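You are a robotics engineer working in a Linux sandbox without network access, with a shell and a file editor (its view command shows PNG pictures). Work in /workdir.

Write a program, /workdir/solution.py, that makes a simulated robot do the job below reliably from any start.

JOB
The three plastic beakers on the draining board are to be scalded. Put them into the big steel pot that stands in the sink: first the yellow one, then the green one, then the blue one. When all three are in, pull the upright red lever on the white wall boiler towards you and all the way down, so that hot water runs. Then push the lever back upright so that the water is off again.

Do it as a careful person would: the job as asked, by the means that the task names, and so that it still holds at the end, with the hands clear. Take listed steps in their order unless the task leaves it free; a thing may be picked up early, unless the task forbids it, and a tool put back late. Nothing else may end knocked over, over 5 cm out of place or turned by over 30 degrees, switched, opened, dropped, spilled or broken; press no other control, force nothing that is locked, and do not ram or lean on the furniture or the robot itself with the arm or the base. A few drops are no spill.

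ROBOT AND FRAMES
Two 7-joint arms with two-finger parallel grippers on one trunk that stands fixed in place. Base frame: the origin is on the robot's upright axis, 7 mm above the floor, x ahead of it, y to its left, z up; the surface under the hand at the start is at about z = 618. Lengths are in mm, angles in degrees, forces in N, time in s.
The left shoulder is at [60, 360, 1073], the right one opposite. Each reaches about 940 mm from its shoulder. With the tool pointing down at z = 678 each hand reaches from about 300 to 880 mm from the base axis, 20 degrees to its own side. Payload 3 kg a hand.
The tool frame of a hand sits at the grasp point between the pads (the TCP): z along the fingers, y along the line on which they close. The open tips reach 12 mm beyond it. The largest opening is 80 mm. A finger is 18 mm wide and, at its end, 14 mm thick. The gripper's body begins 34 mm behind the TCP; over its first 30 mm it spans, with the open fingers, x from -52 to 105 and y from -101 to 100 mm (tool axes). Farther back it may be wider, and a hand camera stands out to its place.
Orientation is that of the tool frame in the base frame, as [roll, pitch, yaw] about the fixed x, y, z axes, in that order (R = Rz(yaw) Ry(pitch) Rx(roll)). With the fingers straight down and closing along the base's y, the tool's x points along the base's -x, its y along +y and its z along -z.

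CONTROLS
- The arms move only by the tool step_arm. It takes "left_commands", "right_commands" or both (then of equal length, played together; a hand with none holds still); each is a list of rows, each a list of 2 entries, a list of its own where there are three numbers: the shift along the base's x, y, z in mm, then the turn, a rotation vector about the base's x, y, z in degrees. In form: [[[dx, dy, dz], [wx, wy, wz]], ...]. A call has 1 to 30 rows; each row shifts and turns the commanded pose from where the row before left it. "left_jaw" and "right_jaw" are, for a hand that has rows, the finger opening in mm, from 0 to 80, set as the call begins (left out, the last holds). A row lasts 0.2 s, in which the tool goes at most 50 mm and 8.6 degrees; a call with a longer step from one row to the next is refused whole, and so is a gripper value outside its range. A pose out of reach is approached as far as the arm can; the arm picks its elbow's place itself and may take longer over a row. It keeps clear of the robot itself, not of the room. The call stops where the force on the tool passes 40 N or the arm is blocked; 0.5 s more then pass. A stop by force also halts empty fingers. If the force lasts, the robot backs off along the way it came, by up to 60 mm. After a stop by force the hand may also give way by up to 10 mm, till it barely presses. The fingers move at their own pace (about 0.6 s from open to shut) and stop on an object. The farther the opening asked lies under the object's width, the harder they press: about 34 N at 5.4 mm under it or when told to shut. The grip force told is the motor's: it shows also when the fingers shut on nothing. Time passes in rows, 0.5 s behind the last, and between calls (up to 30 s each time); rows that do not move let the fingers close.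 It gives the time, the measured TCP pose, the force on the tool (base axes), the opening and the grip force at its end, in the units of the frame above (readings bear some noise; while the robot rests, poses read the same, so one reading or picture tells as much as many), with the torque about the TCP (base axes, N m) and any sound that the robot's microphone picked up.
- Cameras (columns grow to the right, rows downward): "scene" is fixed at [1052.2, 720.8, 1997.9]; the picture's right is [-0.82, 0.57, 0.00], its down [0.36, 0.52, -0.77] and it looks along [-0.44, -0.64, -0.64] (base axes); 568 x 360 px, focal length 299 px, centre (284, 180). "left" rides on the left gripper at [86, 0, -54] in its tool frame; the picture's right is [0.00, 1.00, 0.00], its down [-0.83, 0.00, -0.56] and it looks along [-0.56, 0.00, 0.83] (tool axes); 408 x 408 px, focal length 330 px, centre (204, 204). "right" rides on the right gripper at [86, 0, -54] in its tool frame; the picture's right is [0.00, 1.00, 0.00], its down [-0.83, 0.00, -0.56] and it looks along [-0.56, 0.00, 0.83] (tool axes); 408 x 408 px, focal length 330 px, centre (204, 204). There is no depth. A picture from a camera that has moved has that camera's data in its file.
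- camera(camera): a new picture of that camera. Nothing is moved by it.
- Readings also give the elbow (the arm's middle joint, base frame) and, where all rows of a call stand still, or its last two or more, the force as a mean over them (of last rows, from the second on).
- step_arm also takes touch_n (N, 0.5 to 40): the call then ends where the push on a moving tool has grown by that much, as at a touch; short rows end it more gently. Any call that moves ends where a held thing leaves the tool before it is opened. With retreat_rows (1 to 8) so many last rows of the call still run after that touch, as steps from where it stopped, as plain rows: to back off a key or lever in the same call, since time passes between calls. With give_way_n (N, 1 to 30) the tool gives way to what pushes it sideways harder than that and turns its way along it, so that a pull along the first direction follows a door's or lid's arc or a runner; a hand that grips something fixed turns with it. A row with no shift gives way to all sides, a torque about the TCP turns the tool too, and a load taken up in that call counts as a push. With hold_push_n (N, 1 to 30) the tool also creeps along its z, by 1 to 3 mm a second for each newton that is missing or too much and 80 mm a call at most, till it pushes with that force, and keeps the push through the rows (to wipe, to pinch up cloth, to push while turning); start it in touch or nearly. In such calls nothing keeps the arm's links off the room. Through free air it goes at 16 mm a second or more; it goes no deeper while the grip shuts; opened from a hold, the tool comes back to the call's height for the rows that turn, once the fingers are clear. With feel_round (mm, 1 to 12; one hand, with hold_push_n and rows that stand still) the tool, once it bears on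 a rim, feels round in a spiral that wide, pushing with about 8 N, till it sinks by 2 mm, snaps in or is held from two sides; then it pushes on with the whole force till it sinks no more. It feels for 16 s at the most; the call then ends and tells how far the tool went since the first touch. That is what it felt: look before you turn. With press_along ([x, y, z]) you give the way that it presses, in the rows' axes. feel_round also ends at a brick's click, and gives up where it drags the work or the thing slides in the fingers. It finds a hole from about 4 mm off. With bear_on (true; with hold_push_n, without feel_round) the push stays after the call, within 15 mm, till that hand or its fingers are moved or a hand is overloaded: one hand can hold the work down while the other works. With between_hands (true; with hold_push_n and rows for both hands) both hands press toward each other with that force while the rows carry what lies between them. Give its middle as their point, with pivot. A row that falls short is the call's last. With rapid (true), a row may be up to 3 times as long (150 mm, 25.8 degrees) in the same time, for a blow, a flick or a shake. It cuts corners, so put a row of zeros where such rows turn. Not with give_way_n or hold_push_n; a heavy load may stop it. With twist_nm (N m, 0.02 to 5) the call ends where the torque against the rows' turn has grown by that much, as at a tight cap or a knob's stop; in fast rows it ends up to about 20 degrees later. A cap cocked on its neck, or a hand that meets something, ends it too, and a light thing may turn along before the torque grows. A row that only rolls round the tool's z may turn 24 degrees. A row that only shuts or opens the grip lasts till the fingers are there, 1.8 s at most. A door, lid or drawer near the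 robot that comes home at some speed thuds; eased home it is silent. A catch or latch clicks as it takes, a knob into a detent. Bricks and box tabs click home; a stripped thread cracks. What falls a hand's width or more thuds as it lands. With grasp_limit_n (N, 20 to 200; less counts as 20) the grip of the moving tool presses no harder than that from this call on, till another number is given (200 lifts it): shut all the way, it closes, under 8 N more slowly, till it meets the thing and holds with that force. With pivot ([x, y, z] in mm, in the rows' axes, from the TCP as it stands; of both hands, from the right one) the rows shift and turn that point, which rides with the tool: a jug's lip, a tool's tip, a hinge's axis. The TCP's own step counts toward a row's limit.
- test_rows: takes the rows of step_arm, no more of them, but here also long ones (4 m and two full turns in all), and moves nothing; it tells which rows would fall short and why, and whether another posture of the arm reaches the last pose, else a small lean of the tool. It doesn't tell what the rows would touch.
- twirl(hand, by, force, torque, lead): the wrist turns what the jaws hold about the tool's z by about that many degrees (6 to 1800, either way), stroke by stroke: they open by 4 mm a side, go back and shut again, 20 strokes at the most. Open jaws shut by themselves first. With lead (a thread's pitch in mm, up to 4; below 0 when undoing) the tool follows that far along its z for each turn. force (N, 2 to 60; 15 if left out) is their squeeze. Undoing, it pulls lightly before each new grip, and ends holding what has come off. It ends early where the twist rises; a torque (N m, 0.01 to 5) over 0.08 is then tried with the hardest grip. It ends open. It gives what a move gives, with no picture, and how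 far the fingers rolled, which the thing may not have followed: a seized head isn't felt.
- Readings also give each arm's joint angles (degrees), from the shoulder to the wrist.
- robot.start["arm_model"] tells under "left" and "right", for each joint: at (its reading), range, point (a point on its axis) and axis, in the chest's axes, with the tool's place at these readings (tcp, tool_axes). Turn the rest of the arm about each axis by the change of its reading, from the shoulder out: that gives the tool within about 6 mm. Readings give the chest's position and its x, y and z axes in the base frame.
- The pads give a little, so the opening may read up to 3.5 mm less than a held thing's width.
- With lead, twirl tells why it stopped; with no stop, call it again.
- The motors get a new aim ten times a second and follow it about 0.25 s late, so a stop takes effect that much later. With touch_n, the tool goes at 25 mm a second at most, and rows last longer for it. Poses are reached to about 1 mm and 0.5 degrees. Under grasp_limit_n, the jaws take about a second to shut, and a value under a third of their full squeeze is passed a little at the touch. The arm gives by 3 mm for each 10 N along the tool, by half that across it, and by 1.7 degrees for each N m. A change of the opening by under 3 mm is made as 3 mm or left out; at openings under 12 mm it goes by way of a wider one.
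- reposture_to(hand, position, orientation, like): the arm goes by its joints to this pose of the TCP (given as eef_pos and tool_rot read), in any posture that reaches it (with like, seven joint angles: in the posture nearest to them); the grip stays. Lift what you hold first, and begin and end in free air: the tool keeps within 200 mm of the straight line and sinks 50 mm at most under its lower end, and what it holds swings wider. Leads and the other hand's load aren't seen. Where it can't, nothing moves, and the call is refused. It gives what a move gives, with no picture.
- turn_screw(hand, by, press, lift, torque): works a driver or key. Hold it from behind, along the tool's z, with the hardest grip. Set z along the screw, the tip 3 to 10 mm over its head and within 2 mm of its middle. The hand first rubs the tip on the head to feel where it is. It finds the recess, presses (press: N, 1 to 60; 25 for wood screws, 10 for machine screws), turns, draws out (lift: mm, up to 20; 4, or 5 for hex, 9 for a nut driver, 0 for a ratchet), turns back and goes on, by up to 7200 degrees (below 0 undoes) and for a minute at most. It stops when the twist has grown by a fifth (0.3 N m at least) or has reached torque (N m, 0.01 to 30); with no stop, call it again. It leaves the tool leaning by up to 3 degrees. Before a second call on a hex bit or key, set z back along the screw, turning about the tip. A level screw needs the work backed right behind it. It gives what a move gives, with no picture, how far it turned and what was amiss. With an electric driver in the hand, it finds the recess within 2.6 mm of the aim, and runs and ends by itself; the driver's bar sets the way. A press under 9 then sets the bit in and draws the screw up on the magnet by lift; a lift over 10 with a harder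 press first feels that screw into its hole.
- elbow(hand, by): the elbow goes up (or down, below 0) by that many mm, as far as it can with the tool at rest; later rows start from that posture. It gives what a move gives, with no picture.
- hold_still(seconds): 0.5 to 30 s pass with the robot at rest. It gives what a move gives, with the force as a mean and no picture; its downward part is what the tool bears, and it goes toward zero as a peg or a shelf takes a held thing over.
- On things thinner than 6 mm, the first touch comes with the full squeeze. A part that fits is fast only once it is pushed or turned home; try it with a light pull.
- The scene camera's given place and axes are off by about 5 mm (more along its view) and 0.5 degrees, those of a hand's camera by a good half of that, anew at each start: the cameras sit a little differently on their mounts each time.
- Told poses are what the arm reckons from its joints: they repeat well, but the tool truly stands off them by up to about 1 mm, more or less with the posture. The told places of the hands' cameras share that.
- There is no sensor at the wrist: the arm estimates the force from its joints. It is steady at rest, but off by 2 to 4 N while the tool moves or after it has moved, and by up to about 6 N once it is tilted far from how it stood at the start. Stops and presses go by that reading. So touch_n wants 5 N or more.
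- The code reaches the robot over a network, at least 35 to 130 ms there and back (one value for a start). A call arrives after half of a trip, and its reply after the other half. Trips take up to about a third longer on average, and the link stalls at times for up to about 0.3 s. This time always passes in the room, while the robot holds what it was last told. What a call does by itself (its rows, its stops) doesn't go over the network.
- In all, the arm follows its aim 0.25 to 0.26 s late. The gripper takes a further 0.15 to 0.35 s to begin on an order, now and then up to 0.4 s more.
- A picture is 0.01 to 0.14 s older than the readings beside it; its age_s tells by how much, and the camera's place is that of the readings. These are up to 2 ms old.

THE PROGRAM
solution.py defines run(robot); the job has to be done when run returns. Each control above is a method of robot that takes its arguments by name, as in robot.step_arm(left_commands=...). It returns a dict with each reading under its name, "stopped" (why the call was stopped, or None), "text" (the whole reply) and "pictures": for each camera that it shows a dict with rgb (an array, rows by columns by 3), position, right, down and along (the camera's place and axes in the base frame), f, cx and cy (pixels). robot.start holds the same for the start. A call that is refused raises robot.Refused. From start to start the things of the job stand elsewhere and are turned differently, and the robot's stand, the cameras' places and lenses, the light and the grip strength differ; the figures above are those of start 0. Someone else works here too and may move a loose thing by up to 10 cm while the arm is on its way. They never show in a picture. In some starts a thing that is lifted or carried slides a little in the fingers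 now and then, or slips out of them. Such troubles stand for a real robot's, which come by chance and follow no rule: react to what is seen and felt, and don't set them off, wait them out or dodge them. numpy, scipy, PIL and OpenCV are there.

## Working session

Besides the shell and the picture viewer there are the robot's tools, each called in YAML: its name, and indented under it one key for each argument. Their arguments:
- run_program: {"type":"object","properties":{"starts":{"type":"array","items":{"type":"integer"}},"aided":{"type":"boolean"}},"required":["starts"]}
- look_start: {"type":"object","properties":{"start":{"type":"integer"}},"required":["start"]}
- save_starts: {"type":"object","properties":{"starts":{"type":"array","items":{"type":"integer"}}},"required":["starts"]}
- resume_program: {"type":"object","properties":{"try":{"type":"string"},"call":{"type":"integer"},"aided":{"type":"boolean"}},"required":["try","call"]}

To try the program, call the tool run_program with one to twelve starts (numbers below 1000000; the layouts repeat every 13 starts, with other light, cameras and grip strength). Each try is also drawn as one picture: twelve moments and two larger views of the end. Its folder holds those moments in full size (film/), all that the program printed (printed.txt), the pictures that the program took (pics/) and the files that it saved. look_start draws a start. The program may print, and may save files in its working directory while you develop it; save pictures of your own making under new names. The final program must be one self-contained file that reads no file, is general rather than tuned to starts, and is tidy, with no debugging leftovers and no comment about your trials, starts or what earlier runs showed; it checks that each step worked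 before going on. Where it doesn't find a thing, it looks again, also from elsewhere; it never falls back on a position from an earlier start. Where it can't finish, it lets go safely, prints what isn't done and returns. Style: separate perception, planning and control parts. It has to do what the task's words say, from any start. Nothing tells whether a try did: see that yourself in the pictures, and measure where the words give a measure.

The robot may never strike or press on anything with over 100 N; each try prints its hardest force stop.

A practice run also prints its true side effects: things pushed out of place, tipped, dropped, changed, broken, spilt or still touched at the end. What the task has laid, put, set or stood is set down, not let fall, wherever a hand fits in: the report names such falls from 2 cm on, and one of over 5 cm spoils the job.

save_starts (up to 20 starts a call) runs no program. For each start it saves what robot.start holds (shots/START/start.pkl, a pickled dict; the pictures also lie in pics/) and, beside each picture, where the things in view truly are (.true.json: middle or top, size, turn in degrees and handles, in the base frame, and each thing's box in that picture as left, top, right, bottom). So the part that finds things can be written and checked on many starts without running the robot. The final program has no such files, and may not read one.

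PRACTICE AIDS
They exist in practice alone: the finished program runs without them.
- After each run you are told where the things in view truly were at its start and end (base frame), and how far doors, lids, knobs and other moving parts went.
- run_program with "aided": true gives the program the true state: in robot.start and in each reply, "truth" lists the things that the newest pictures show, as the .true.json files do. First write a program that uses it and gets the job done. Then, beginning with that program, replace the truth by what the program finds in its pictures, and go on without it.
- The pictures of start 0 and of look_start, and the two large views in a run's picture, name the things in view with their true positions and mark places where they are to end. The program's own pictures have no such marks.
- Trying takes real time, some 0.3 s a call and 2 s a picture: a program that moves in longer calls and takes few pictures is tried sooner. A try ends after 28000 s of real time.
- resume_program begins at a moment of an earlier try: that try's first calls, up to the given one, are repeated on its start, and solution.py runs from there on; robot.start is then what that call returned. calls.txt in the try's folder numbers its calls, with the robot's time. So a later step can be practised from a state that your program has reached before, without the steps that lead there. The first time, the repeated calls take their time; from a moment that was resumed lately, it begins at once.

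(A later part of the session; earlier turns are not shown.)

```bash
cd /workdir && cat src/10_head.py src/15_debug.py src/60_job.py
```

```text
"""Scald three beakers: stand them in the pot in the sink, then open and shut the boiler's tap.

Parts: dimensions, geometry, perception, planning, control, and the job itself.
Lengths are in mm, joint angles in radians, other angles in degrees.
"""
import itertools
from dataclasses import dataclass, field, replace
from functools import partial

import cv2
import numpy as np
from scipy import ndimage
from scipy.spatial.transform import Rotation, Slerp

# ======================================================================================
# Dimensions
# ======================================================================================

HANDS = ("left", "right")
ORDER = ("yellow", "green", "blue")
UP = np.array([0.0, 0.0, 1.0])

WORKTOP_HEIGHT = 893.0          # a standard worktop; only the start of the search for the real one
SINK_HALF, SINK_CORNER, SINK_DEPTH = 251.0, 75.0, 266.0
POT_INNER, POT_RIM, POT_HANDLES, POT_DEPTH = 125.7, 128.2, 175.0, 194.5
POT_FLOOR = -260.5              # above the worktop
BEAKER_HEIGHT, BEAKER_RIM, BEAKER_FOOT = 100.5, 35.3, 26.3
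BEAKER_WALL_SLOPE = 4.5
SCRAP_LENGTH, SCRAP_WIDTH = 130.0, 60.0
LEVER_LENGTH, LEVER_WIDTH, LEVER_GRIP, LEVER_TRAVEL = 73.0, 18.0, 56.0, 60.0

CAMERA_IN_TOOL = np.array([86.8, 0.0, -53.7])
CAMERA_SLANT = 34.1             # between the camera's view and the fingers

# The fittings in the sink's frame: origin in the middle of the sink's opening,
# x toward the wall, y toward the draining board.
TAP_IN_SINK = np.array([-38.0, 147.0, 568.0])
FITTING_BOXES = np.array([
    [[-322, -320, -40], [-294, 1600, 12]],      # front lip
    [[-322, -330, -40], [380, -303, 172]],      # end upstand
    [[300, -900, -900], [900, 2000, 1500]],     # wall
    [[66, -72, 475], [400, 320, 1500]],         # boiler
    [[40, 38, 530], [70, 125, 665]],            # its control panel
    [[150, -20, 205], [400, 210, 290]],         # mixer
    [[170, 305, 0], [400, 800, 225]],           # stores at the back of the board
    [[-75, 627, 0], [121, 823, 208]],           # paper roll
    [[-1500, 1080, -900], [-320, 2000, 15]],    # side table
    [[-1500, 1210, 0], [-450, 2000, 1500]],     # its shelves
], float)
TAP_BOX = np.array([[[-56, 129, 502], [70, 165, 643]]], float)
SPOUT_BALLS = np.array([[142 - 90 * np.cos(a), 123 + 28 * np.cos(a), 330 + 90 * np.sin(a), 15]
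                        for a in np.linspace(0, 3.6, 13)])


# ======================================================================================
# Geometry
# ======================================================================================

def unit(v):
    v = np.asarray(v, float)
    return v / (np.linalg.norm(v, axis=-1, keepdims=True) + 1e-12)


def length(v):
    return np.sqrt(np.einsum("...i,...i", v, v))


def turn(vector):
    """Rotation matrices of rotation vectors."""
    return Rotation.from_rotvec(vector, degrees=True).as_matrix()


def turn_between(first, second):
    """Rotation vectors, in base axes, that take the first orientations to the second."""
    return Rotation.from_matrix(second @ np.swapaxes(first, -1, -2)).as_rotvec(degrees=True)


def apply(rot, vector):
    return np.einsum("...ij,...j->...i", rot, vector)


def bearing(v):
    return np.degrees(np.arctan2(v[..., 1], v[..., 0]))


def level(angle):
    """The level unit vectors with these bearings."""
    a = np.radians(angle)
    return np.stack([np.cos(a), np.sin(a), np.zeros_like(a)], -1)


def tool_rot(heading, tilt, spin=0.0):
    """Fingers down, then tilted to point along the heading, then spun about their own axis."""
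    angles = np.stack(np.broadcast_arrays(heading, -np.asarray(tilt), spin), -1)
    return Rotation.from_euler("ZYZ", angles, degrees=True).as_matrix() @ np.diag([-1.0, 1.0, -1.0])


def combinations(*axes):
    """All combinations of the given values, one array for each axis."""
    return np.array(list(itertools.product(*axes)), float).T


@dataclass
class Sink:
    """The middle of the sink's opening and the bearing toward the wall."""
    origin: np.ndarray
    heading: float

    @property
    def rot(self):
        return turn(self.heading * UP)

    def to_base(self, points):
        return np.asarray(points, float) @ self.rot.T + self.origin

    def from_base(self, points):
        return (points - self.origin) @ self.rot

    def inside_by(self, points):
        """How far inside the opening's outline points lie, seen from above."""
        off = np.abs(self.from_base(points)[..., :2]) - (SINK_HALF - SINK_CORNER)
        return SINK_CORNER - length(np.maximum(off, 0)) - np.minimum(off.max(-1), 0)

    def holds(self, points):
        return self.inside_by(points) > 15

    def on_board(self, points):
        local = self.from_base(points)
        return (np.abs(local[..., 0]) < 310) & (local[..., 1] > 150) & (local[..., 1] < 1300)


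@dataclass
class Beaker:
    """The middle of a beaker's foot and the direction from there to its mouth."""
    foot: np.ndarray
    axis: np.ndarray = field(default_factory=UP.copy)

    @property
    def mouth(self):
        return self.foot + BEAKER_HEIGHT * self.axis

    @property
    def middle(self):
        return self.foot + BEAKER_HEIGHT / 2 * self.axis

    @property
    def upright(self):
        return self.axis[2] > 0.9
import pickle, time  #DBG
np.set_printoptions(suppress=True, precision=1, linewidth=220, legacy="1.25")  #DBG
def log(*a): print(*[round(float(x), 2) if isinstance(x, (float, np.floating)) else x for x in a], flush=True)  #DBG
_kept = []  #DBG
def keep(picture, hand):  #DBG
    _kept.append(dict(picture=picture, tool=(hand.pos, hand.rot), opening=hand.width, mount=hand.mount_error, hand=hand.name, t=hand.reading["t"]))  #DBG
    pickle.dump(_kept[-1], open(f"v{len(_kept):02d}.pkl", "wb"))  #DBG
def truth(hand, name, key): return [x[key] for x in hand.reading.get("truth", []) if x["name"] == name and key in x]  #DBG

# ======================================================================================
# The job
# ======================================================================================

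ATTEMPTS = 6
BEAKER_VIEWS = (340, 400, 460, 540), (52, 45, 60, 38)       # distances and slopes, the best first
WIDE_VIEWS = (520, 460, 600), (52, 45, 60, 38)


class Job:
    """The steps of the job, each checked before the next begins."""

    def __init__(self, robot):
        self.robot = robot
        self.hands = {name: Hand(robot, name) for name in HANDS}
        self.room = None
        self.worker = None              # the hand that reaches into the pot
        self.busy = None                # the hand that is out of its rest
        self.hold = None                # of the beaker in the busy hand
        self.taken_from = None          # where that beaker stood
        self.paper_free = set()         # the beakers known to have no paper on them
        self.pot_drawn = False
        self.water_ran = False

    # ---- getting about

    def room_for(self, hand):
        """The room with the other arm where it is now."""
        other = next(h for h in self.hands.values() if h is not hand)
        return replace(self.room, other_arm=other.arm.keep_out(other.q))

    def nearest_hand(self, point):
        return min(self.hands.values(), key=lambda hand: length(hand.arm.shoulder - point))

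    def use(self, hand):
        """Only one hand at a time leaves its rest."""
        if self.busy not in (None, hand):
            self.rest(self.busy)
        self.busy = hand

    def rest(self, hand):
        self.busy = hand
        self.travel(hand, plan_rest(hand.arm, self.room))
        self.busy = None

    def way_to(self, hand, goal):
        carried, floor = finger_balls(hand.width), -np.inf
        if self.hold:
            carried, floor = np.r_[carried, beaker_balls(self.hold)], min(hand.pos[2], goal.pos[2]) - 10
        return plan_path(hand.arm, self.room_for(hand), hand.q, hand.pos, goal, carried, floor)

    def travel(self, hand, goal, by_rest=True):
        """Go to a stance by a clear way, if need be by way of the arm's rest."""
        self.use(hand)
        path = self.way_to(hand, goal)
        if path is None: log("   no path", hand.name, np.degrees(hand.q), np.degrees(goal.q))  #DBG
        if path is None and by_rest:
            self.travel(hand, plan_rest(hand.arm, self.room), by_rest=False)
            path = self.way_to(hand, goal)
        if path is None:
            raise Trouble("there is no clear way for the arm")
        if not hand.follow(*path, CARRYING if self.hold else FREE) or length(hand.pos - goal.pos) > 12:
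            raise Trouble("the arm was stopped on its way")
        hand.set_elbow()

    def look_at(self, hand, target, distances, slopes, headings=None):
        """A list with the picture of the target, or an empty one if the hand can't get a view of it."""
        self.use(hand)
        if headings is None:
            headings = bearing(target - hand.arm.shoulder) + np.array([0, 25, -25, 50, -50, 80, -80])
        hand.set_opening(80)
        for stance in plan_views(hand.arm, self.room_for(hand), hand.q, target, distances, slopes, headings)[:8]:
            if self.way_to(hand, stance):
                self.travel(hand, stance)
                return [hand.look()]
        log("   no view", hand.name, target)  #DBG
        return []

    # ---- finding things

    def find_the_workplace(self):
        """Find the pot and the sink, if need be by turning the hands' cameras round where they are."""
        views = [View(self.robot.start["pictures"]["scene"])] + [hand.first_view for hand in self.hands.values()]
        for spin in (45, -90, 130, None):
            found = find_pot_and_sink(views)
            sink = found and face_the_wall(views, found[1])
            if sink:
                break
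            if spin is None:
                raise Trouble("the sink with the pot is not to be seen")
            for hand in self.hands.values():
                hand.move(hand.pos, turn(spin * UP) @ hand.rot, FREE)
                views.append(hand.look())
        beakers = {colour: find_beaker(views, colour, sink) for colour in ORDER}
        self.room = Room(sink, found[0], {colour: b for colour, b in beakers.items() if b})
        self.worker = self.nearest_hand(self.room.pot)
        log("first", self.worker.name, self.room.pot, sink, {c: b.foot for c, b in self.room.beakers.items()})  #DBG
        for hand in self.hands.values():
            self.rest(hand)
        self.survey_sink()

    def survey_sink(self):
        """Measure the pot and the sink from two sides."""
        rim, views = self.room.pot + POT_DEPTH * UP, []
        toward = bearing(rim - self.worker.arm.shoulder)
        for side in (-1, 1):
            headings = toward + side * np.array([30, 15, 0])
            views += self.look_at(self.worker, rim, (420, 370, 470), (52, 45, 60), headings)
        pot = self.locate_pot(views, 4)
        sink = fit_sink(views, self.room.sink, pot[2] - POT_FLOOR)[0]
        for beaker in self.room.beakers.values():
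            beaker.foot[2] = sink.origin[2]
        self.room = replace(self.room, sink=sink, pot=pot)
        log("survey", pot, sink)  #DBG

    def locate_pot(self, views, height_spread=0.3):
        for guess in pot_candidates(views, self.room.pot, (120, 120), 2) if views else []:
            pot, clarity, seen = fit_pot(views, guess, [4, 4, height_spread])
            log("   pot", pot, round(clarity, 2), round(seen, 2))  #DBG
            if clarity > 0.4 and seen > 0.15:
                return pot
        raise Trouble("the pot is not to be seen")

    def look_into_pot(self, wanted=()):
        """Measure the pot and the beakers in it again. Returns the wanted colours that don't show."""
        missing = set(wanted)
        for swerve in (0, 50, -50):
            rim = self.room.pot + POT_DEPTH * UP
            headings = bearing(rim - self.worker.arm.shoulder) + swerve + np.array([0, 25, -25, 50, -50])
            views = self.look_at(self.worker, rim - 40 * UP, (370, 330, 410), (68, 62, 55), headings)
            self.room.pot = self.locate_pot(views)
            views[0].hide_all_but(pot_outline(self.room.pot)[0])
            found = {colour: find_beaker(views, colour, self.room.sink, anywhere=True) for colour in ORDER}
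            found = {colour: b for colour, b in found.items() if b and self.room.in_pot(b)}
            log("   in pot", {c: (b.foot - self.room.pot, b.upright) for c, b in found.items()})  #DBG
            self.room.beakers.update(found)
            missing -= set(found)
            if not missing:
                break
        return missing

    def look_for_beaker(self, colour):
        """Measure a beaker from near by: where it was last seen, else wherever it shows."""
        sink = self.room.sink

        def check(place, choices=BEAKER_VIEWS):
            views = self.look_at(self.nearest_hand(place), place, *choices)
            return views and find_beaker(views, colour, sink, anywhere=True)

        def hints():
            yield self.room.beakers.get(colour)
            yield find_beaker([View(self.robot.camera(camera="scene")["pictures"]["scene"])], colour, sink, True)
            yield Beaker(self.room.pot)
            for along in (350, 750, 0, 1000):
                yield check(sink.to_base([-140, along, 0]), WIDE_VIEWS)

        for hint in hints():
            if hint and self.room.in_pot(hint) and not self.look_into_pot([colour]):
                return self.room.beakers[colour]
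            beaker = hint and check(hint.middle)
            if beaker and length(beaker.middle - hint.middle) > 70:
                self.room.beakers[colour] = beaker
                beaker = check(beaker.middle)
            if beaker:
                log("found", colour, beaker.middle, beaker.upright)  #DBG
                self.room.beakers[colour] = beaker
                return beaker
        raise Trouble(f"the {colour} beaker is not to be seen")

    def see_again(self, views, colour):
        """Measure a beaker on the board anew. Returns how far its mouth is from where it was thought to be."""
        before = self.room.beakers[colour]
        seen = views and find_beaker(views, colour, self.room.sink, anywhere=not before.upright)
        if not seen:
            raise Trouble(f"the {colour} beaker is no longer where it was")
        self.room.beakers[colour] = seen
        log("   again", seen.middle, "shift", seen.mouth - before.mouth)  #DBG
        return seen.mouth - before.mouth

    # ---- paper at a beaker

    def free_from_paper(self, colour):
        """Paper that touches a beaker's foot may have caught on it and would be carried into the pot."""
        sink, foot = self.room.sink, self.room.beakers[colour].foot
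        hand = self.nearest_hand(foot)

        def find_paper():
            if length(self.see_again(views[-1:], colour)) > 15:
                raise Trouble(f"the {colour} beaker doesn't keep still")
            hide_beakers(views[-1], self.room.beakers.values())
< truncated lines 348-350 >
...and plan_scrap_grip(hand.arm, self.room_for(hand), self.room.beakers[colour], heading)
            return grip, np.array([level(heading), UP]), support

        headings = sink.heading + np.array([90, 70, 110, 55, 40, -90, -65, -40, 0])
        views = self.look_at(hand, foot + 60 * level(sink.heading), (340, 390, 300, 460), (60, 52, 68), headings)
        views = views or self.look_at(hand, foot, *BEAKER_VIEWS)
        grip, axes, _ = find_paper()
        if grip:
            self.travel(hand, stance_at(hand.arm, grip.pos + SCRAP_WAY_BACK[0] @ axes, grip.rot))
            views.append(hand.look())
            grip, axes, support = find_paper()
            if grip and support > 0.48:
                self.unhook(hand, grip, axes)
                self.paper_free.add(colour)
                self.see_again([hand.look()], colour)
        self.paper_free.add(colour)

    @staticmethod
    def unhook(hand, grip, axes):
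        """Slide the paper up and off the beaker's wall, and lay it back just clear of the beaker."""
        above = grip.pos + SCRAP_WAY_BACK[0] @ axes
        for _ in range(3):
            hand.set_opening(SCRAP_OPENING)
            hand.follow([above, grip.pos + 30 * UP], grip.rot, NEAR)
            hand.feel_toward(grip.pos, grip.rot)
            hand.set_opening(0)
            for way, speed in ((SCRAP_WAY_OUT, FEELING), (SCRAP_WAY_BACK, NEAR)):
                lifted = hand.pinches
                for pos in grip.pos + way @ axes:
                    if hand.pinches and not hand.move(pos, grip.rot, speed):
                        hand.move(pos, grip.rot, speed)
            log("   unhooked", lifted, hand.width)  #DBG
            hand.set_opening(80)
            hand.move(above, grip.rot)
            if lifted:
                return
        raise Trouble("the paper at a beaker can't be taken hold of")

    # ---- handling the beakers

    def pick_up(self, hand, colour, hold, like):
        """Take the beaker by its wall and lift it, following it if it has been moved."""
        self.use(hand)
        hand.set_opening(80)
        for _ in range(4):
            beaker = self.room.beakers[colour]
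            grip = plan_grip(hand.arm, self.room_for(hand).without(colour), hold, beaker, like)
            if not grip:
                raise Trouble(f"the {colour} beaker is out of reach")
            self.travel(hand, stance_at(hand.arm, grip.pos + approach_offset(grip.rot, beaker), grip.rot))
            shift = self.see_again([hand.look()], colour)
            if length(shift) < 8:
                break
        else:
            raise Trouble(f"the {colour} beaker doesn't keep still")
        ready = hand.pos + shift
        hand.set_opening(PICK_OPENING)
        if hand.move(ready, grip.rot) and hand.feel_toward(grip.pos + shift, grip.rot):
            hand.set_opening(0)
        if not hand.pinches:
            hand.set_opening(PICK_OPENING)
            hand.move(ready)
            raise Trouble(f"the fingers missed the {colour} beaker")
        self.hold, self.taken_from = hold, self.room.beakers.pop(colour)
        hand.move(hand.pos + LIFT * UP)
        log("   lifted", hand.name, hand.width, hand.force, np.degrees(hand.q))  #DBG
        if not hand.pinches:
            self.room.beakers[colour] = self.taken_from
            hand.move(ready)
            raise Trouble(f"the {colour} beaker has slipped out of the fingers")

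    def check_hold(self, hand, colour):
        """See how the beaker hangs in the fingers. Returns the picture without the beaker."""
        view = hand.look()
        expected = Beaker(hand.pos + hand.rot @ self.hold.foot, hand.rot @ self.hold.axis)
        seen = fit_held_beaker(view, colour, expected) if hand.pinches else None
        if not seen:
            raise Trouble(f"the {colour} beaker has slipped in the fingers")
        was = self.hold  #DBG
        self.hold = Beaker((seen.foot - hand.pos) @ hand.rot, seen.axis @ hand.rot)
        log("   hold", self.hold.foot - was.foot, np.degrees(self.hold.axis - was.axis), hand.width)  #DBG
        hide_beakers(view, [seen])
        return view

    def set_down(self, hand, colour, pos, rot, free_height, reach_below, early=14):
        """Go straight down to the pose and on till the beaker stands; open, and go up again.

        A beaker that meets something more than `early` above its place is taken up again.
        """
        start = pos + (hand.pos[2] - pos[2]) * UP
        if hand.follow([start, pos + free_height * UP], rot, NEAR) and hand.feel_toward(pos + 5 * UP, rot):
            hand.move(pos - reach_below * UP, rot, CREEPING, TOUCH - 2)
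        log("   down", hand.pos - pos, hand.force, hand.width)  #DBG
        stands = hand.pinches and hand.pos[2] < pos[2] + early
        if stands:
            hand.set_opening(RELEASE_OPENING)
            self.room.beakers[colour] = Beaker(pos + rot @ self.hold.foot)
            self.hold = None
        hand.move(start, rot)
        if not stands:
            raise Trouble(f"the {colour} beaker didn't come down to its place")

    def stand_on_board(self, hand, colour, spot):
        """Carry the held beaker to a place on the board and set it down there."""
        def plan():
            put = plan_grip(hand.arm, self.room_for(hand), self.hold, spot, hand.q)
            if not put:
                raise Trouble(f"there is no place for the {colour} beaker")
            self.travel(hand, stance_at(hand.arm, put.pos + LIFT * UP, put.rot))
            return put

        plan()
        self.check_hold(hand, colour)
        put = plan()
        self.set_down(hand, colour, put.pos, put.rot, 25, 6)

    def relay(self, colour, next_hold):
        """Stand the beaker beside the sink, with whichever hand reaches it."""
        if self.busy:
            self.rest(self.busy)
        arms = {name: hand.arm for name, hand in self.hands.items()}
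        rooms = {name: self.room_for(hand).without(colour) for name, hand in self.hands.items()}
        plan = plan_relay(arms, rooms, self.room.beakers[colour], self.worker.name, next_hold)
        if not plan:
            raise Trouble(f"the {colour} beaker is out of reach")
        name, hold, spot = plan
        log("relay", name, hold, self.room.sink.from_base(spot.foot))  #DBG
        self.pick_up(self.hands[name], colour, hold, arms[name].rest)
        self.taken_from = spot
        self.stand_on_board(self.hands[name], colour, spot)

    def stand_in_pot(self, colour, plan, early):
        """Carry the held beaker over the pot and set it down as planned."""
        hand = self.worker
        self.travel(hand, plan_hover(hand.arm, self.room_for(hand), plan[0], self.hold))
        self.room.pot = self.locate_pot([self.check_hold(hand, colour)])
        room = self.room_for(hand)
        plan, cost = polish_set_downs(hand.arm, room, plan, self.hold)
        if cost > ROOMY:
            plan, cost = min((plan, cost), plan_set_downs(hand.arm, room, len(plan), self.hold), key=lambda p: p[1])
        down = SetDowns(hand.arm, room, plan[:1], self.hold)
        log("   plan", round(cost, 1), plan[0], "gap", down.gap, np.degrees(down.q[0]))  #DBG
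        self.travel(hand, plan_hover(hand.arm, room, plan[0], self.hold))
        self.set_down(hand, colour, down.pos[0], down.rot[0], 120, min(5, down.gap[0]), early)

    def draw_pot_nearer(self):
        """Ease the pot a little toward the arm, with the open fingers against the inside of its wall."""
        hand = self.worker
        self.use(hand)
        self.pot_drawn = True
        for swerve in sorted(range(-48, 49, 4), key=abs):
            direction = level(bearing(hand.arm.shoulder - self.room.pot) + swerve)
            dip = plan_pot_pull(hand.arm, self.room_for(hand), direction)
            if dip:
                break
        else:
            return
        log("pull", swerve, dip.cost, dip.rot[:, 2] * 57)  #DBG
        above, before = dip.pos + PULL_DIP * UP, self.room.pot
        self.look_into_pot()
        if length(self.room.pot - before) > 8:
            self.pot_drawn = False
            raise Trouble("the pot doesn't keep still")
        self.travel(hand, stance_at(hand.arm, above, dip.rot))
        hand.set_opening(PULL_OPENING)
        if hand.feel_toward(dip.pos, dip.rot):
            hand.feel_toward(dip.pos + (PULL_RUN_UP + PULL_DISTANCE) * direction, dip.rot, 3 * TOUCH)
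            log("   pulled", hand.pos - dip.pos, hand.force)  #DBG
            hand.move(hand.pos - PULL_RUN_UP * direction, dip.rot)
        hand.move(above, dip.rot)
        self.look_into_pot()

    def plan_places(self, colour):
        """Set-downs for this beaker and the ones after it."""
        count = len(ORDER) - ORDER.index(colour)
        plan, cost = plan_set_downs(self.worker.arm, self.room.without(colour), count)
        log("plan", round(cost, 1), plan[0])  #DBG
        if cost > ROOMY and count == len(ORDER) and not self.pot_drawn:
            self.draw_pot_nearer()
            return self.plan_places(colour)
        return plan

    def bring_to_pot(self, colour, early):
        """One attempt at a beaker. Returns whether it is then seen in the pot."""
        beaker = self.look_for_beaker(colour)
        if self.room.in_pot(beaker):
            return True
        plan = self.plan_places(colour)
        if beaker.upright and colour not in self.paper_free:
            self.free_from_paper(colour)
        arm, room = self.worker.arm, self.room.without(colour)
        hold, like = pinch_hold(*plan[0, 6:]), SetDowns(arm, room, plan[:1]).q[0]
        if not (beaker.upright and plan_grip(arm, room, hold, self.room.beakers[colour], like)):
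            self.relay(colour, hold)
        self.pick_up(self.worker, colour, hold, like)
        self.stand_in_pot(colour, plan, early)
        return not self.look_into_pot([colour])

    def put_into_pot(self, colour):
        """After two attempts, a beaker may also come to rest on what is in the pot."""
        trouble = Trouble(f"the {colour} beaker doesn't show in the pot")
        for attempt in range(ATTEMPTS):
            try:
                if self.bring_to_pot(colour, 14 if attempt < 2 else 2 * BEAKER_RIM):
                    return
            except Trouble as error:
                log("TROUBLE", error)  #DBG
                trouble = error
                if self.hold and self.busy.pinches:
                    self.stand_on_board(self.busy, colour, self.taken_from)
                    self.look_into_pot()
                self.hold = None
        raise trouble

    def check_pot(self):
        """Make sure that all the beakers are still in the pot."""
        missing = self.look_into_pot(ORDER)
        for colour in ORDER:
            if colour in missing:
                self.put_into_pot(colour)

    # ---- the lever

    def look_at_lever(self, hand, guess, spread):
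        target, views = guess.pivot + 30 * UP, []
        for swerves in ((30, 20, 10, 45), (-30, -20, -10, -45), (0, 10, -10), (55, -55)):
            views += self.look_at(hand, target, (230, 280, 330), (5, 20, 35), guess.heading + np.array(swerves))
            lever = len(views) > 1 and fit_lever(views, guess, spread)
            if lever:
                log("lever", lever)  #DBG
                return lever
        raise Trouble("the red lever is not to be seen")

    @staticmethod
    def swing_lever(hand, lever, rot, end):
        """Lead the pinched lever to one end of its travel. Returns whether its stop was felt there."""
        def lead(angle):
            angles = np.linspace(lever.angle_of(hand.aim[0]), angle, 12)[1:]
            return hand.follow(*lever_poses(lever, rot, angles), FEELING, loaded=True)

        def still_to_go():
            return way * (end - lever.angle_of(hand.pos))

        way = 1 if end else -1
        if still_to_go() > 6:
            lead(end - 6 * way)
        log("   lever", lever.angle_of(hand.aim[0]), lever.angle_of(hand.pos), hand.force, hand.width, truth(hand, "boiler tap", "now"))  #DBG
        for angle in end + way * np.arange(-3, 20, 1.5):
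            before = still_to_go()
            free = lead(angle)
            if not free or length(hand.force) > 33 or (before - still_to_go() < 0.4 and before < 6):
                break
        log("   lever", angle, lever.angle_of(hand.pos), hand.force, hand.width, truth(hand, "boiler tap", "now"))  #DBG
        return still_to_go() < 6 and hand.width > LEVER_WIDTH / 2

    def work_lever(self, hand, lever):
        """Pinch the lever, pull it down unless that is done, push it upright, and let go."""
        grip = plan_lever_grip(hand.arm, self.room_for(hand), lever)
        if not grip:
            raise Trouble("the red lever is out of reach")
        back = -LEVER_APPROACH * grip.rot[:, 2]
        self.travel(hand, stance_at(hand.arm, grip.pos + back, grip.rot))
        hand.set_opening(LEVER_OPENING)
        if hand.feel_toward(grip.pos, grip.rot):
            hand.set_opening(0)
        if abs(hand.width - LEVER_WIDTH) < 7:
            self.water_ran = self.water_ran or self.swing_lever(hand, lever, grip.rot, LEVER_TRAVEL)
            self.swing_lever(hand, lever, grip.rot, 0)
        hand.set_opening(LEVER_OPENING)
        hand.move(hand.pos + back)

    def run_the_water(self):
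        sink = self.room.sink
        guess = Lever(sink.to_base(TAP_IN_SINK), sink.heading, 0.0)
        hand = self.nearest_hand(guess.pivot)
        lever = self.look_at_lever(hand, guess, 10)
        for _ in range(ATTEMPTS):
            self.work_lever(hand, lever)
            lever = self.look_at_lever(hand, lever, 2)
            if self.water_ran and lever.angle < 4:
                return
        raise Trouble("the lever is not upright" if self.water_ran else "the lever didn't go all the way down")

    # ---- the end

    def finish(self):
        """Lower a beaker that is still held onto what is under it, and draw the hand back."""
        hand = self.busy
        if not hand:
            return
        if self.hold and hand.pinches:
            start = hand.pos
            hand.feel_toward(np.r_[start[:2], self.room.pot[2] + BEAKER_HEIGHT - GRIP_DEPTH], hand.rot)
            hand.set_opening(RELEASE_OPENING)
            hand.move(start)
        self.hold = None
        self.rest(hand)


def run(robot):
    job = Job(robot)
    steps = [("finding the sink and the pot", job.find_the_workplace)]
    steps += [(f"putting the {colour} beaker into the pot", partial(job.put_into_pot, colour)) for colour in ORDER]
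    steps += [("checking the pot", job.check_pot), ("turning the water on and off", job.run_the_water)]
    for part in (steps, [("drawing the hands back", job.finish)]):
        for index, (_, step) in enumerate(part):
            try:
                step()
            except (Trouble, robot.Refused) as error:
                print(f"Not done, as {error}:", "; ".join(name for name, _ in part[index:]))
                break
    print("." * 0 + "\n" * 3000)  #DBG
```

```bash
cd /workdir && cat src/30_arm.py src/50_control.py
```

```text
# ======================================================================================
# Planning: the arm and the room
# ======================================================================================

def hand_balls():
    """Balls (x, y, z, radius) that fill the hand without its fingers, in the tool frame."""
    balls = [(x, y, z, 7) for x in (-12.5, 12.5) for y in (-94.5, 94.5) for z in (-41, -60, -79, -97)]
    balls += [(0, y, z, 20) for y in (-75, -45, -15, 15, 45, 75) for z in (-54, -88)]
    balls += [(-38, 0, -56, 21), (-38, 0, -70, 21)]                       # the box on its back
    balls += [(91, 0, -64, 18), (68, 0, -76, 8), (48, 0, -85, 8)]         # the camera and its stalk
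    balls += [(0, 0, -128, 46), (0, 0, -165, 45), (0, 0, -205, 46), (0, 0, -250, 47)]
    balls += [(-8, y, -128, 24) for y in (-72, -45, 45, 72)]              # the flange's grip and lead
    return np.array(balls, float)


def finger_balls(opening):
    """Balls that fill both fingers at this opening, in the tool frame."""
    finger = [(-3, 7, 5, 7.5), (3, 7, 5, 7.5), (0, 10, -8, 10), (0, 16, -24, 11)]
    return np.array([(x, side * (opening / 2 + y), z, r) for x, y, z, r in finger for side in (-1, 1)])


def beaker_balls(beaker):
    """Balls that fill one beaker or many."""
    heights, radii = np.array([28.0, 55.0, 85.0]), np.array([28.0, 31.5, 35.0])
    centres = beaker.foot[..., None, :] + heights[:, None] * beaker.axis[..., None, :]
    return np.concatenate([centres, np.broadcast_to(radii[:, None], centres[..., :1].shape)], -1)


HAND_BALLS = hand_balls()
STRAIGHT_ELBOW = np.radians(29)


def place_balls(balls, pos, rot):
    """Centres of tool-frame balls for one or many tool poses."""
    return pos[..., None, :] + balls[..., :3] @ np.swapaxes(rot, -1, -2)


class Arm:
    """Kinematics and bulk of one arm. Every method takes many postures at once."""

    def __init__(self, reading, name):
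        model = reading["arm_model"][name]
        chest, axes = np.array(reading["chest position"]), np.array(reading["chest axes"])
        self.name = name
        self.rest = np.radians(model["at"])
        self.low, self.high = np.radians(model["range"]).T
        self.points = chest + np.array(model["point"]) @ axes
        self.axes = unit(np.array(model["axis"]) @ axes)
        self.tcp = chest + np.array(model["tcp"]) @ axes
        self.tool = Rotation.from_matrix((np.array(model["tool_axes"]) @ axes).T).as_matrix()
        self.shoulder = self.points[0]
        self._fill_links()

    def _fill_links(self):
        """Balls for the upper arm, the elbow, the forearm and the wrist, each with its last joint."""
        shoulder, knuckle, elbow, wrist = self.points[[0, 2, 3, 4]]
        fore = self.axes[4] * np.sign(self.axes[4] @ (wrist - elbow))
        side = self.axes[5]
        balls = [(2, shoulder + s * (knuckle - shoulder), 62) for s in (0, 0.4, 0.75)]
        balls += [(3, elbow + s * self.axes[3], 58) for s in (-55, 55)]
        balls += [(3, wrist - 315 * fore, 58)]
        balls += [(4, wrist - back * fore + out * side, radius) for back, out, radius in (
            (255, 0, 57), (200, 35, 52), (155, 85, 36), (115, 95, 33), (75, 98, 33), (40, 98, 38),
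            (0, 85, 51), (0, 45, 51))]
        balls += [(5, wrist, 50)]
        self.ball_joint = np.array([b[0] for b in balls])
        self.ball_centres = np.array([b[1] for b in balls])
        self.radii = np.r_[[b[2] for b in balls], HAND_BALLS[:, 3]]

    def _links(self, q):
        """For each joint, the turn and shift that the links behind it have made from rest."""
        rot, shift = np.eye(3), np.zeros(3)
        rots, shifts = [], []
        for axis, point, angle in zip(self.axes, self.points, (q - self.rest).T):
            cross = np.cross(np.eye(3), axis)
            angle = np.asarray(angle)[..., None, None]
            joint = np.eye(3) + np.sin(angle) * cross + (1 - np.cos(angle)) * (cross @ cross)
            shift = shift + apply(rot, point - joint @ point)
            rot = rot @ joint
            rots.append(rot)
            shifts.append(shift)
        return np.stack(rots, -3), np.stack(shifts, -2)

    def pose(self, q):
        rots, shifts = self._links(q)
        return rots[..., 6, :, :] @ self.tcp + shifts[..., 6, :], rots[..., 6, :, :] @ self.tool

    def balls(self, q):
        """Centres of the balls whose sizes are self.radii."""
        rots, shifts = self._links(q)
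        links = apply(rots[..., self.ball_joint, :, :], self.ball_centres) + shifts[..., self.ball_joint, :]
        return np.concatenate([links, place_balls(HAND_BALLS, *self.pose(q))], -2)

    def keep_out(self, q):
        """A few generous balls round the arm in one posture."""
        big = self.radii > 40
        hand = place_balls(np.array([[20.0, -55, -50], [20, 55, -50]]), *self.pose(q))
        return np.r_[np.c_[self.balls(q)[big], self.radii[big] + 30], np.c_[hand, [115, 115]]]

    def step(self, q, pos, rot, wish=None):
        """The least joint motion toward the poses, as the robot takes it, and the miss before it."""
        rots, shifts = self._links(q)
        tcp = rots[:, 6] @ self.tcp + shifts[:, 6]
        axes = apply(rots, self.axes)
        levers = (tcp[:, None] - apply(rots, self.points) - shifts) / 1000
        jacobian_t = np.concatenate([np.cross(axes, levers), axes], -1)
        jacobian = np.swapaxes(jacobian_t, 1, 2)
        error = np.c_[(pos - tcp) / 1000, np.radians(turn_between(rots[:, 6] @ self.tool, rot))]
        wish = np.zeros_like(q) if wish is None else wish
        damping = (2e-5 + 0.05 * length(error) ** 2)[:, None, None] * np.eye(6)
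        weights = np.linalg.solve(jacobian @ jacobian_t + damping, (error - apply(jacobian, wish))[..., None])
        return wish + (jacobian_t @ weights)[..., 0], length(error * [1000, 1000, 1000, 200, 200, 200])

    def solve(self, pos, rot):
        """Elbow-up postures for the poses, and their shortfall: 0 if in reach with travel to spare."""
        q = np.tile(self.rest, (len(pos), 1))
        q[:, 0] = np.radians(bearing(pos - self.shoulder)) * np.sign(self.axes[0, 2])
        q[:, 1:] = np.radians([15, 0, 100, 0, 55, 0])
        relative = np.swapaxes(self.pose(q)[1], 1, 2) @ rot
        spin = np.arctan2(relative[:, 1, 0] - relative[:, 0, 1], relative[:, 0, 0] + relative[:, 1, 1])
        q[:, 6] = spin * np.sign(self.axes[6] @ self.tool[:, 2])
        middle = (self.low[6] + self.high[6]) / 2
        miss, busy = np.zeros(len(q)), np.arange(len(q))
        for _ in range(24):
            q[:, 6] = (q[:, 6] - middle + np.pi) % (2 * np.pi) + middle - np.pi
            wish = -0.8 * q[busy] * (np.arange(7) == 2)
            change, miss[busy] = self.step(q[busy], pos[busy], rot[busy], wish)
            q[busy] += change
            q[:, 3] = np.maximum(q[:, 3], STRAIGHT_ELBOW)
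            busy = busy[np.abs(change).max(1) > 2e-3]
            if not len(busy):
                break
        return q, np.maximum(miss - 1, 0) + np.maximum(5 - self.spare_travel(q), 0)

    def spare_travel(self, q):
        """Degrees to the nearest joint limit or to the stretched elbow."""
        limits = np.minimum(q - self.low, self.high - q).min(-1)
        return np.degrees(np.minimum(limits, q[..., 3] - STRAIGHT_ELBOW))


def outside(*gaps):
    """Signed distance from a solid, given the signed distances from its bounding faces."""
    gaps = np.stack(np.broadcast_arrays(*gaps), -1)
    return length(np.maximum(gaps, 0)) + np.minimum(gaps.max(-1), 0)


@dataclass
class Room:
    """What the arms have to keep clear of. The pot is given by the middle of its floor."""
    sink: Sink
    pot: np.ndarray = None
    beakers: dict = field(default_factory=dict)
    other_arm: np.ndarray = field(default_factory=lambda: np.zeros((0, 4)))
    mind_tap: bool = True

    def without(self, colour):
        return replace(self, beakers={c: b for c, b in self.beakers.items() if c != colour})

    def in_pot(self, beaker):
        off = beaker.middle - self.pot
        return length(off[:2]) < POT_INNER and off[2] < POT_DEPTH

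    def pot_distance(self, points):
        off = points - self.pot
        radius, over = length(off[..., :2]), off[..., 2] - POT_DEPTH
        wall = outside(np.abs(radius - POT_RIM) - (POT_RIM - POT_INNER), over)
        handles = outside(np.maximum(POT_RIM - radius, radius - POT_HANDLES), over + 8)
        return np.minimum(wall, handles)

    def beaker_distance(self, points):
        nearest = np.full(points.shape[:-1], np.inf)
        for beaker in self.beakers.values():
            along = (points - beaker.foot) @ beaker.axis
            across = length(points - beaker.foot - along[..., None] * beaker.axis)
            radius = np.interp(along, [0, BEAKER_HEIGHT], [BEAKER_FOOT, BEAKER_RIM])
            nearest = np.minimum(nearest, outside(across - radius, np.maximum(-along, along - BEAKER_HEIGHT)))
        return nearest

    def fitting_distance(self, points):
        local = self.sink.from_base(points)
        beside = np.maximum(self.sink.inside_by(points) - 2, FITTING_BOXES[0, 0, 0] - local[..., 0])
        nearest = np.minimum(outside(beside, local[..., 2]), local[..., 2] + SINK_DEPTH)
        for low, high in np.r_[FITTING_BOXES, TAP_BOX] if self.mind_tap else FITTING_BOXES:
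            gaps = np.maximum(low - local, local - high)
            nearest = np.minimum(nearest, length(np.maximum(gaps, 0)) + np.minimum(gaps.max(-1), 0))
        for ball in SPOUT_BALLS:
            nearest = np.minimum(nearest, length(local - ball[:3]) - ball[3])
        return nearest

    def clearance(self, centres, radii):
        """The least gap between each set of balls and the room."""
        gaps = np.minimum(self.fitting_distance(centres), self.beaker_distance(centres))
        if self.pot is not None:
            gaps = np.minimum(gaps, self.pot_distance(centres))
        for ball in self.other_arm:
            gaps = np.minimum(gaps, length(centres - ball[:3]) - ball[3])
        return (gaps - radii).min(-1)

    def arm_clearance(self, arm, q, carried=None):
        """The least gap of the arm in each posture, with further balls that ride on the tool."""
        gaps = self.clearance(arm.balls(q), arm.radii)
        if carried is None:
            return gaps
        return np.minimum(gaps, self.clearance(place_balls(carried, *arm.pose(q)), carried[..., 3]))


# ======================================================================================
# Control
# ======================================================================================

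FREE, CARRYING, NEAR, FEELING, CREEPING = 42.0, 30.0, 15.0, 5.0, 1.5      # speeds in mm a row
TURN_SPEED = 7.0                                                          # degrees a row
TOUCH = 7.0                                                               # N


class Trouble(Exception):
    """A step that can't be done as things stand."""


def eased_times(duration):
    """Row ends that cover a duration in steps of one at most, gently at both ends."""
    count = int(np.ceil(duration + (1 if duration > 1.5 else 0)))
    steps = np.ones(count)
    steps[[0, -1]] = 0.5
    return duration * np.r_[0, np.cumsum(steps)] / steps.sum()


def rows_along(positions, rots, speed):
    """The rows that lead through the poses, in as many calls as they need."""
    efforts = np.maximum(length(np.diff(positions, axis=0)) / speed,
                         length(turn_between(rots[:-1], rots[1:])) / min(TURN_SPEED, speed / 3))
    clock = np.r_[0, np.cumsum(efforts + 1e-6)]
    parts = int(np.ceil(clock[-1] / 28))
    for part in range(parts):
        times = np.minimum(part * clock[-1] / parts + eased_times(clock[-1] / parts), clock[-1])
        places = np.stack([np.interp(times, clock, axis) for axis in positions.T], 1)
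        turns = Slerp(clock, Rotation.from_matrix(rots))(times).as_matrix()
        yield np.stack([np.diff(places, axis=0), turn_between(turns[:-1], turns[1:])], 1).tolist()


class Hand:
    """Moves one hand, keeps its newest readings and takes its pictures."""

    def __init__(self, robot, name):
        self.robot, self.name = robot, name
        self.arm = Arm(robot.start, name)
        self._note(robot.start)
        self.first_view = View(robot.start["pictures"][name], (self.pos, self.rot), self.width)
        self._finger_views = []
        self.calibrate(self.first_view)

    def _note(self, reading):
        self.pos = np.array(reading[f"{self.name}_eef_pos"], float)
        self.rot = Rotation.from_euler("xyz", reading[f"{self.name}_tool_rot"], degrees=True).as_matrix()
        self.q = np.radians(reading[f"{self.name}_joint angles"])
        self.width = float(reading[f"{self.name}_gripper_width"])
        self.force = np.array(reading[f"{self.name}_contact_force"], float)
        self.aim = self.pos, self.rot
        self.reading = reading  #DBG

    def calibrate(self, view):
        """Improve the camera's place with a picture of the empty fingers."""
        self._finger_views.append(view)
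        self.mount_error = find_mount_error(self._finger_views)
        for seen in self._finger_views:
            seen.set_mount_error(self.mount_error)

    def look(self):
        picture = self.robot.camera(camera=self.name)["pictures"][self.name]
        view = View(picture, (self.pos, self.rot), self.width, self.mount_error)
        if self.width > 70 and len(self._finger_views) < 4:
            self.calibrate(view)
        keep(picture, self)  #DBG
        return view

    def _step(self, rows, **options):
        reading = self.robot.step_arm(**{f"{self.name}_commands": rows}, **options)
        self._note(reading)
        if reading["stopped"]: log("   stop:", reading["stopped"][:70], self.pos, self.force, self.width)  #DBG
        return reading["stopped"]

    def follow(self, positions, rots, speed, touch=None, loaded=False):
        """Lead the tool through the poses. Returns whether it came to their end.

        Under a load the tool lags behind its aim, and the next move has to go on from the aim.
        """
        positions = np.r_[[self.aim[0]], positions]
        rots = np.r_[[self.aim[1]], np.broadcast_to(rots, (len(positions) - 1, 3, 3))]
        options = {"touch_n": float(touch)} if touch else {}
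        if any(self._step(rows, **options) for rows in rows_along(positions, rots, speed)):
            return False
        if loaded:
            self.aim = positions[-1], rots[-1]
        return True

    def move(self, pos, rot=None, speed=NEAR, touch=None):
        return self.follow([pos], self.rot if rot is None else rot, speed, touch)

    def feel_toward(self, pos, rot, touch=TOUCH):
        """Go gently to a pose, or till a touch comes twice at one place. Returns whether it arrived."""
        for attempt in range(6):
            before = self.pos
            if self.move(pos, rot, FEELING, touch):
                return True
            if attempt and length(self.pos - before) < 3:
                break
        return length(self.pos - pos) < 2

    def set_opening(self, opening):
        """Move the fingers and wait till they are there or have met something."""
        still = [[[0.0] * 3] * 2]
        for _ in range(4):
            before = self.width
            if abs(before - opening) < 1.5:
                break
            stopped = self._step(2 * still, **{f"{self.name}_jaw": float(opening)})
            if not stopped and abs(self.width - before) < 0.5:
                break

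    def set_elbow(self):
        """Bring the elbow to where the plans take it to be, with the tool at rest."""
        q, shortfall = self.arm.solve(self.pos[None], self.rot[None])
        if shortfall[0] > 0 or length(self.arm.balls(q[0]) - self.arm.balls(self.q)).max() < 15:
            return
        was = np.degrees(self.q), self.pos  #DBG
        try:
            self._note(self.robot.reposture_to(
                hand=self.name, position=self.pos.tolist(), like=np.degrees(q[0]).tolist(),
                orientation=Rotation.from_matrix(self.rot).as_euler("xyz", degrees=True).tolist()))
        except self.robot.Refused as e:  #DBG
            log("   refused", e)  #DBG
            self._note(self.robot.elbow(hand=self.name, by=100))  #DBG
        except self.robot.Refused:
            self._note(self.robot.elbow(hand=self.name, by=100))
        log("   elbow", was[0], "want", np.degrees(q[0]), "got", np.degrees(self.q), self.pos - was[1])  #DBG

    @property
    def pinches(self):
        """Whether the shut fingers have something thin between them."""
        return 0.8 < self.width < 11
```

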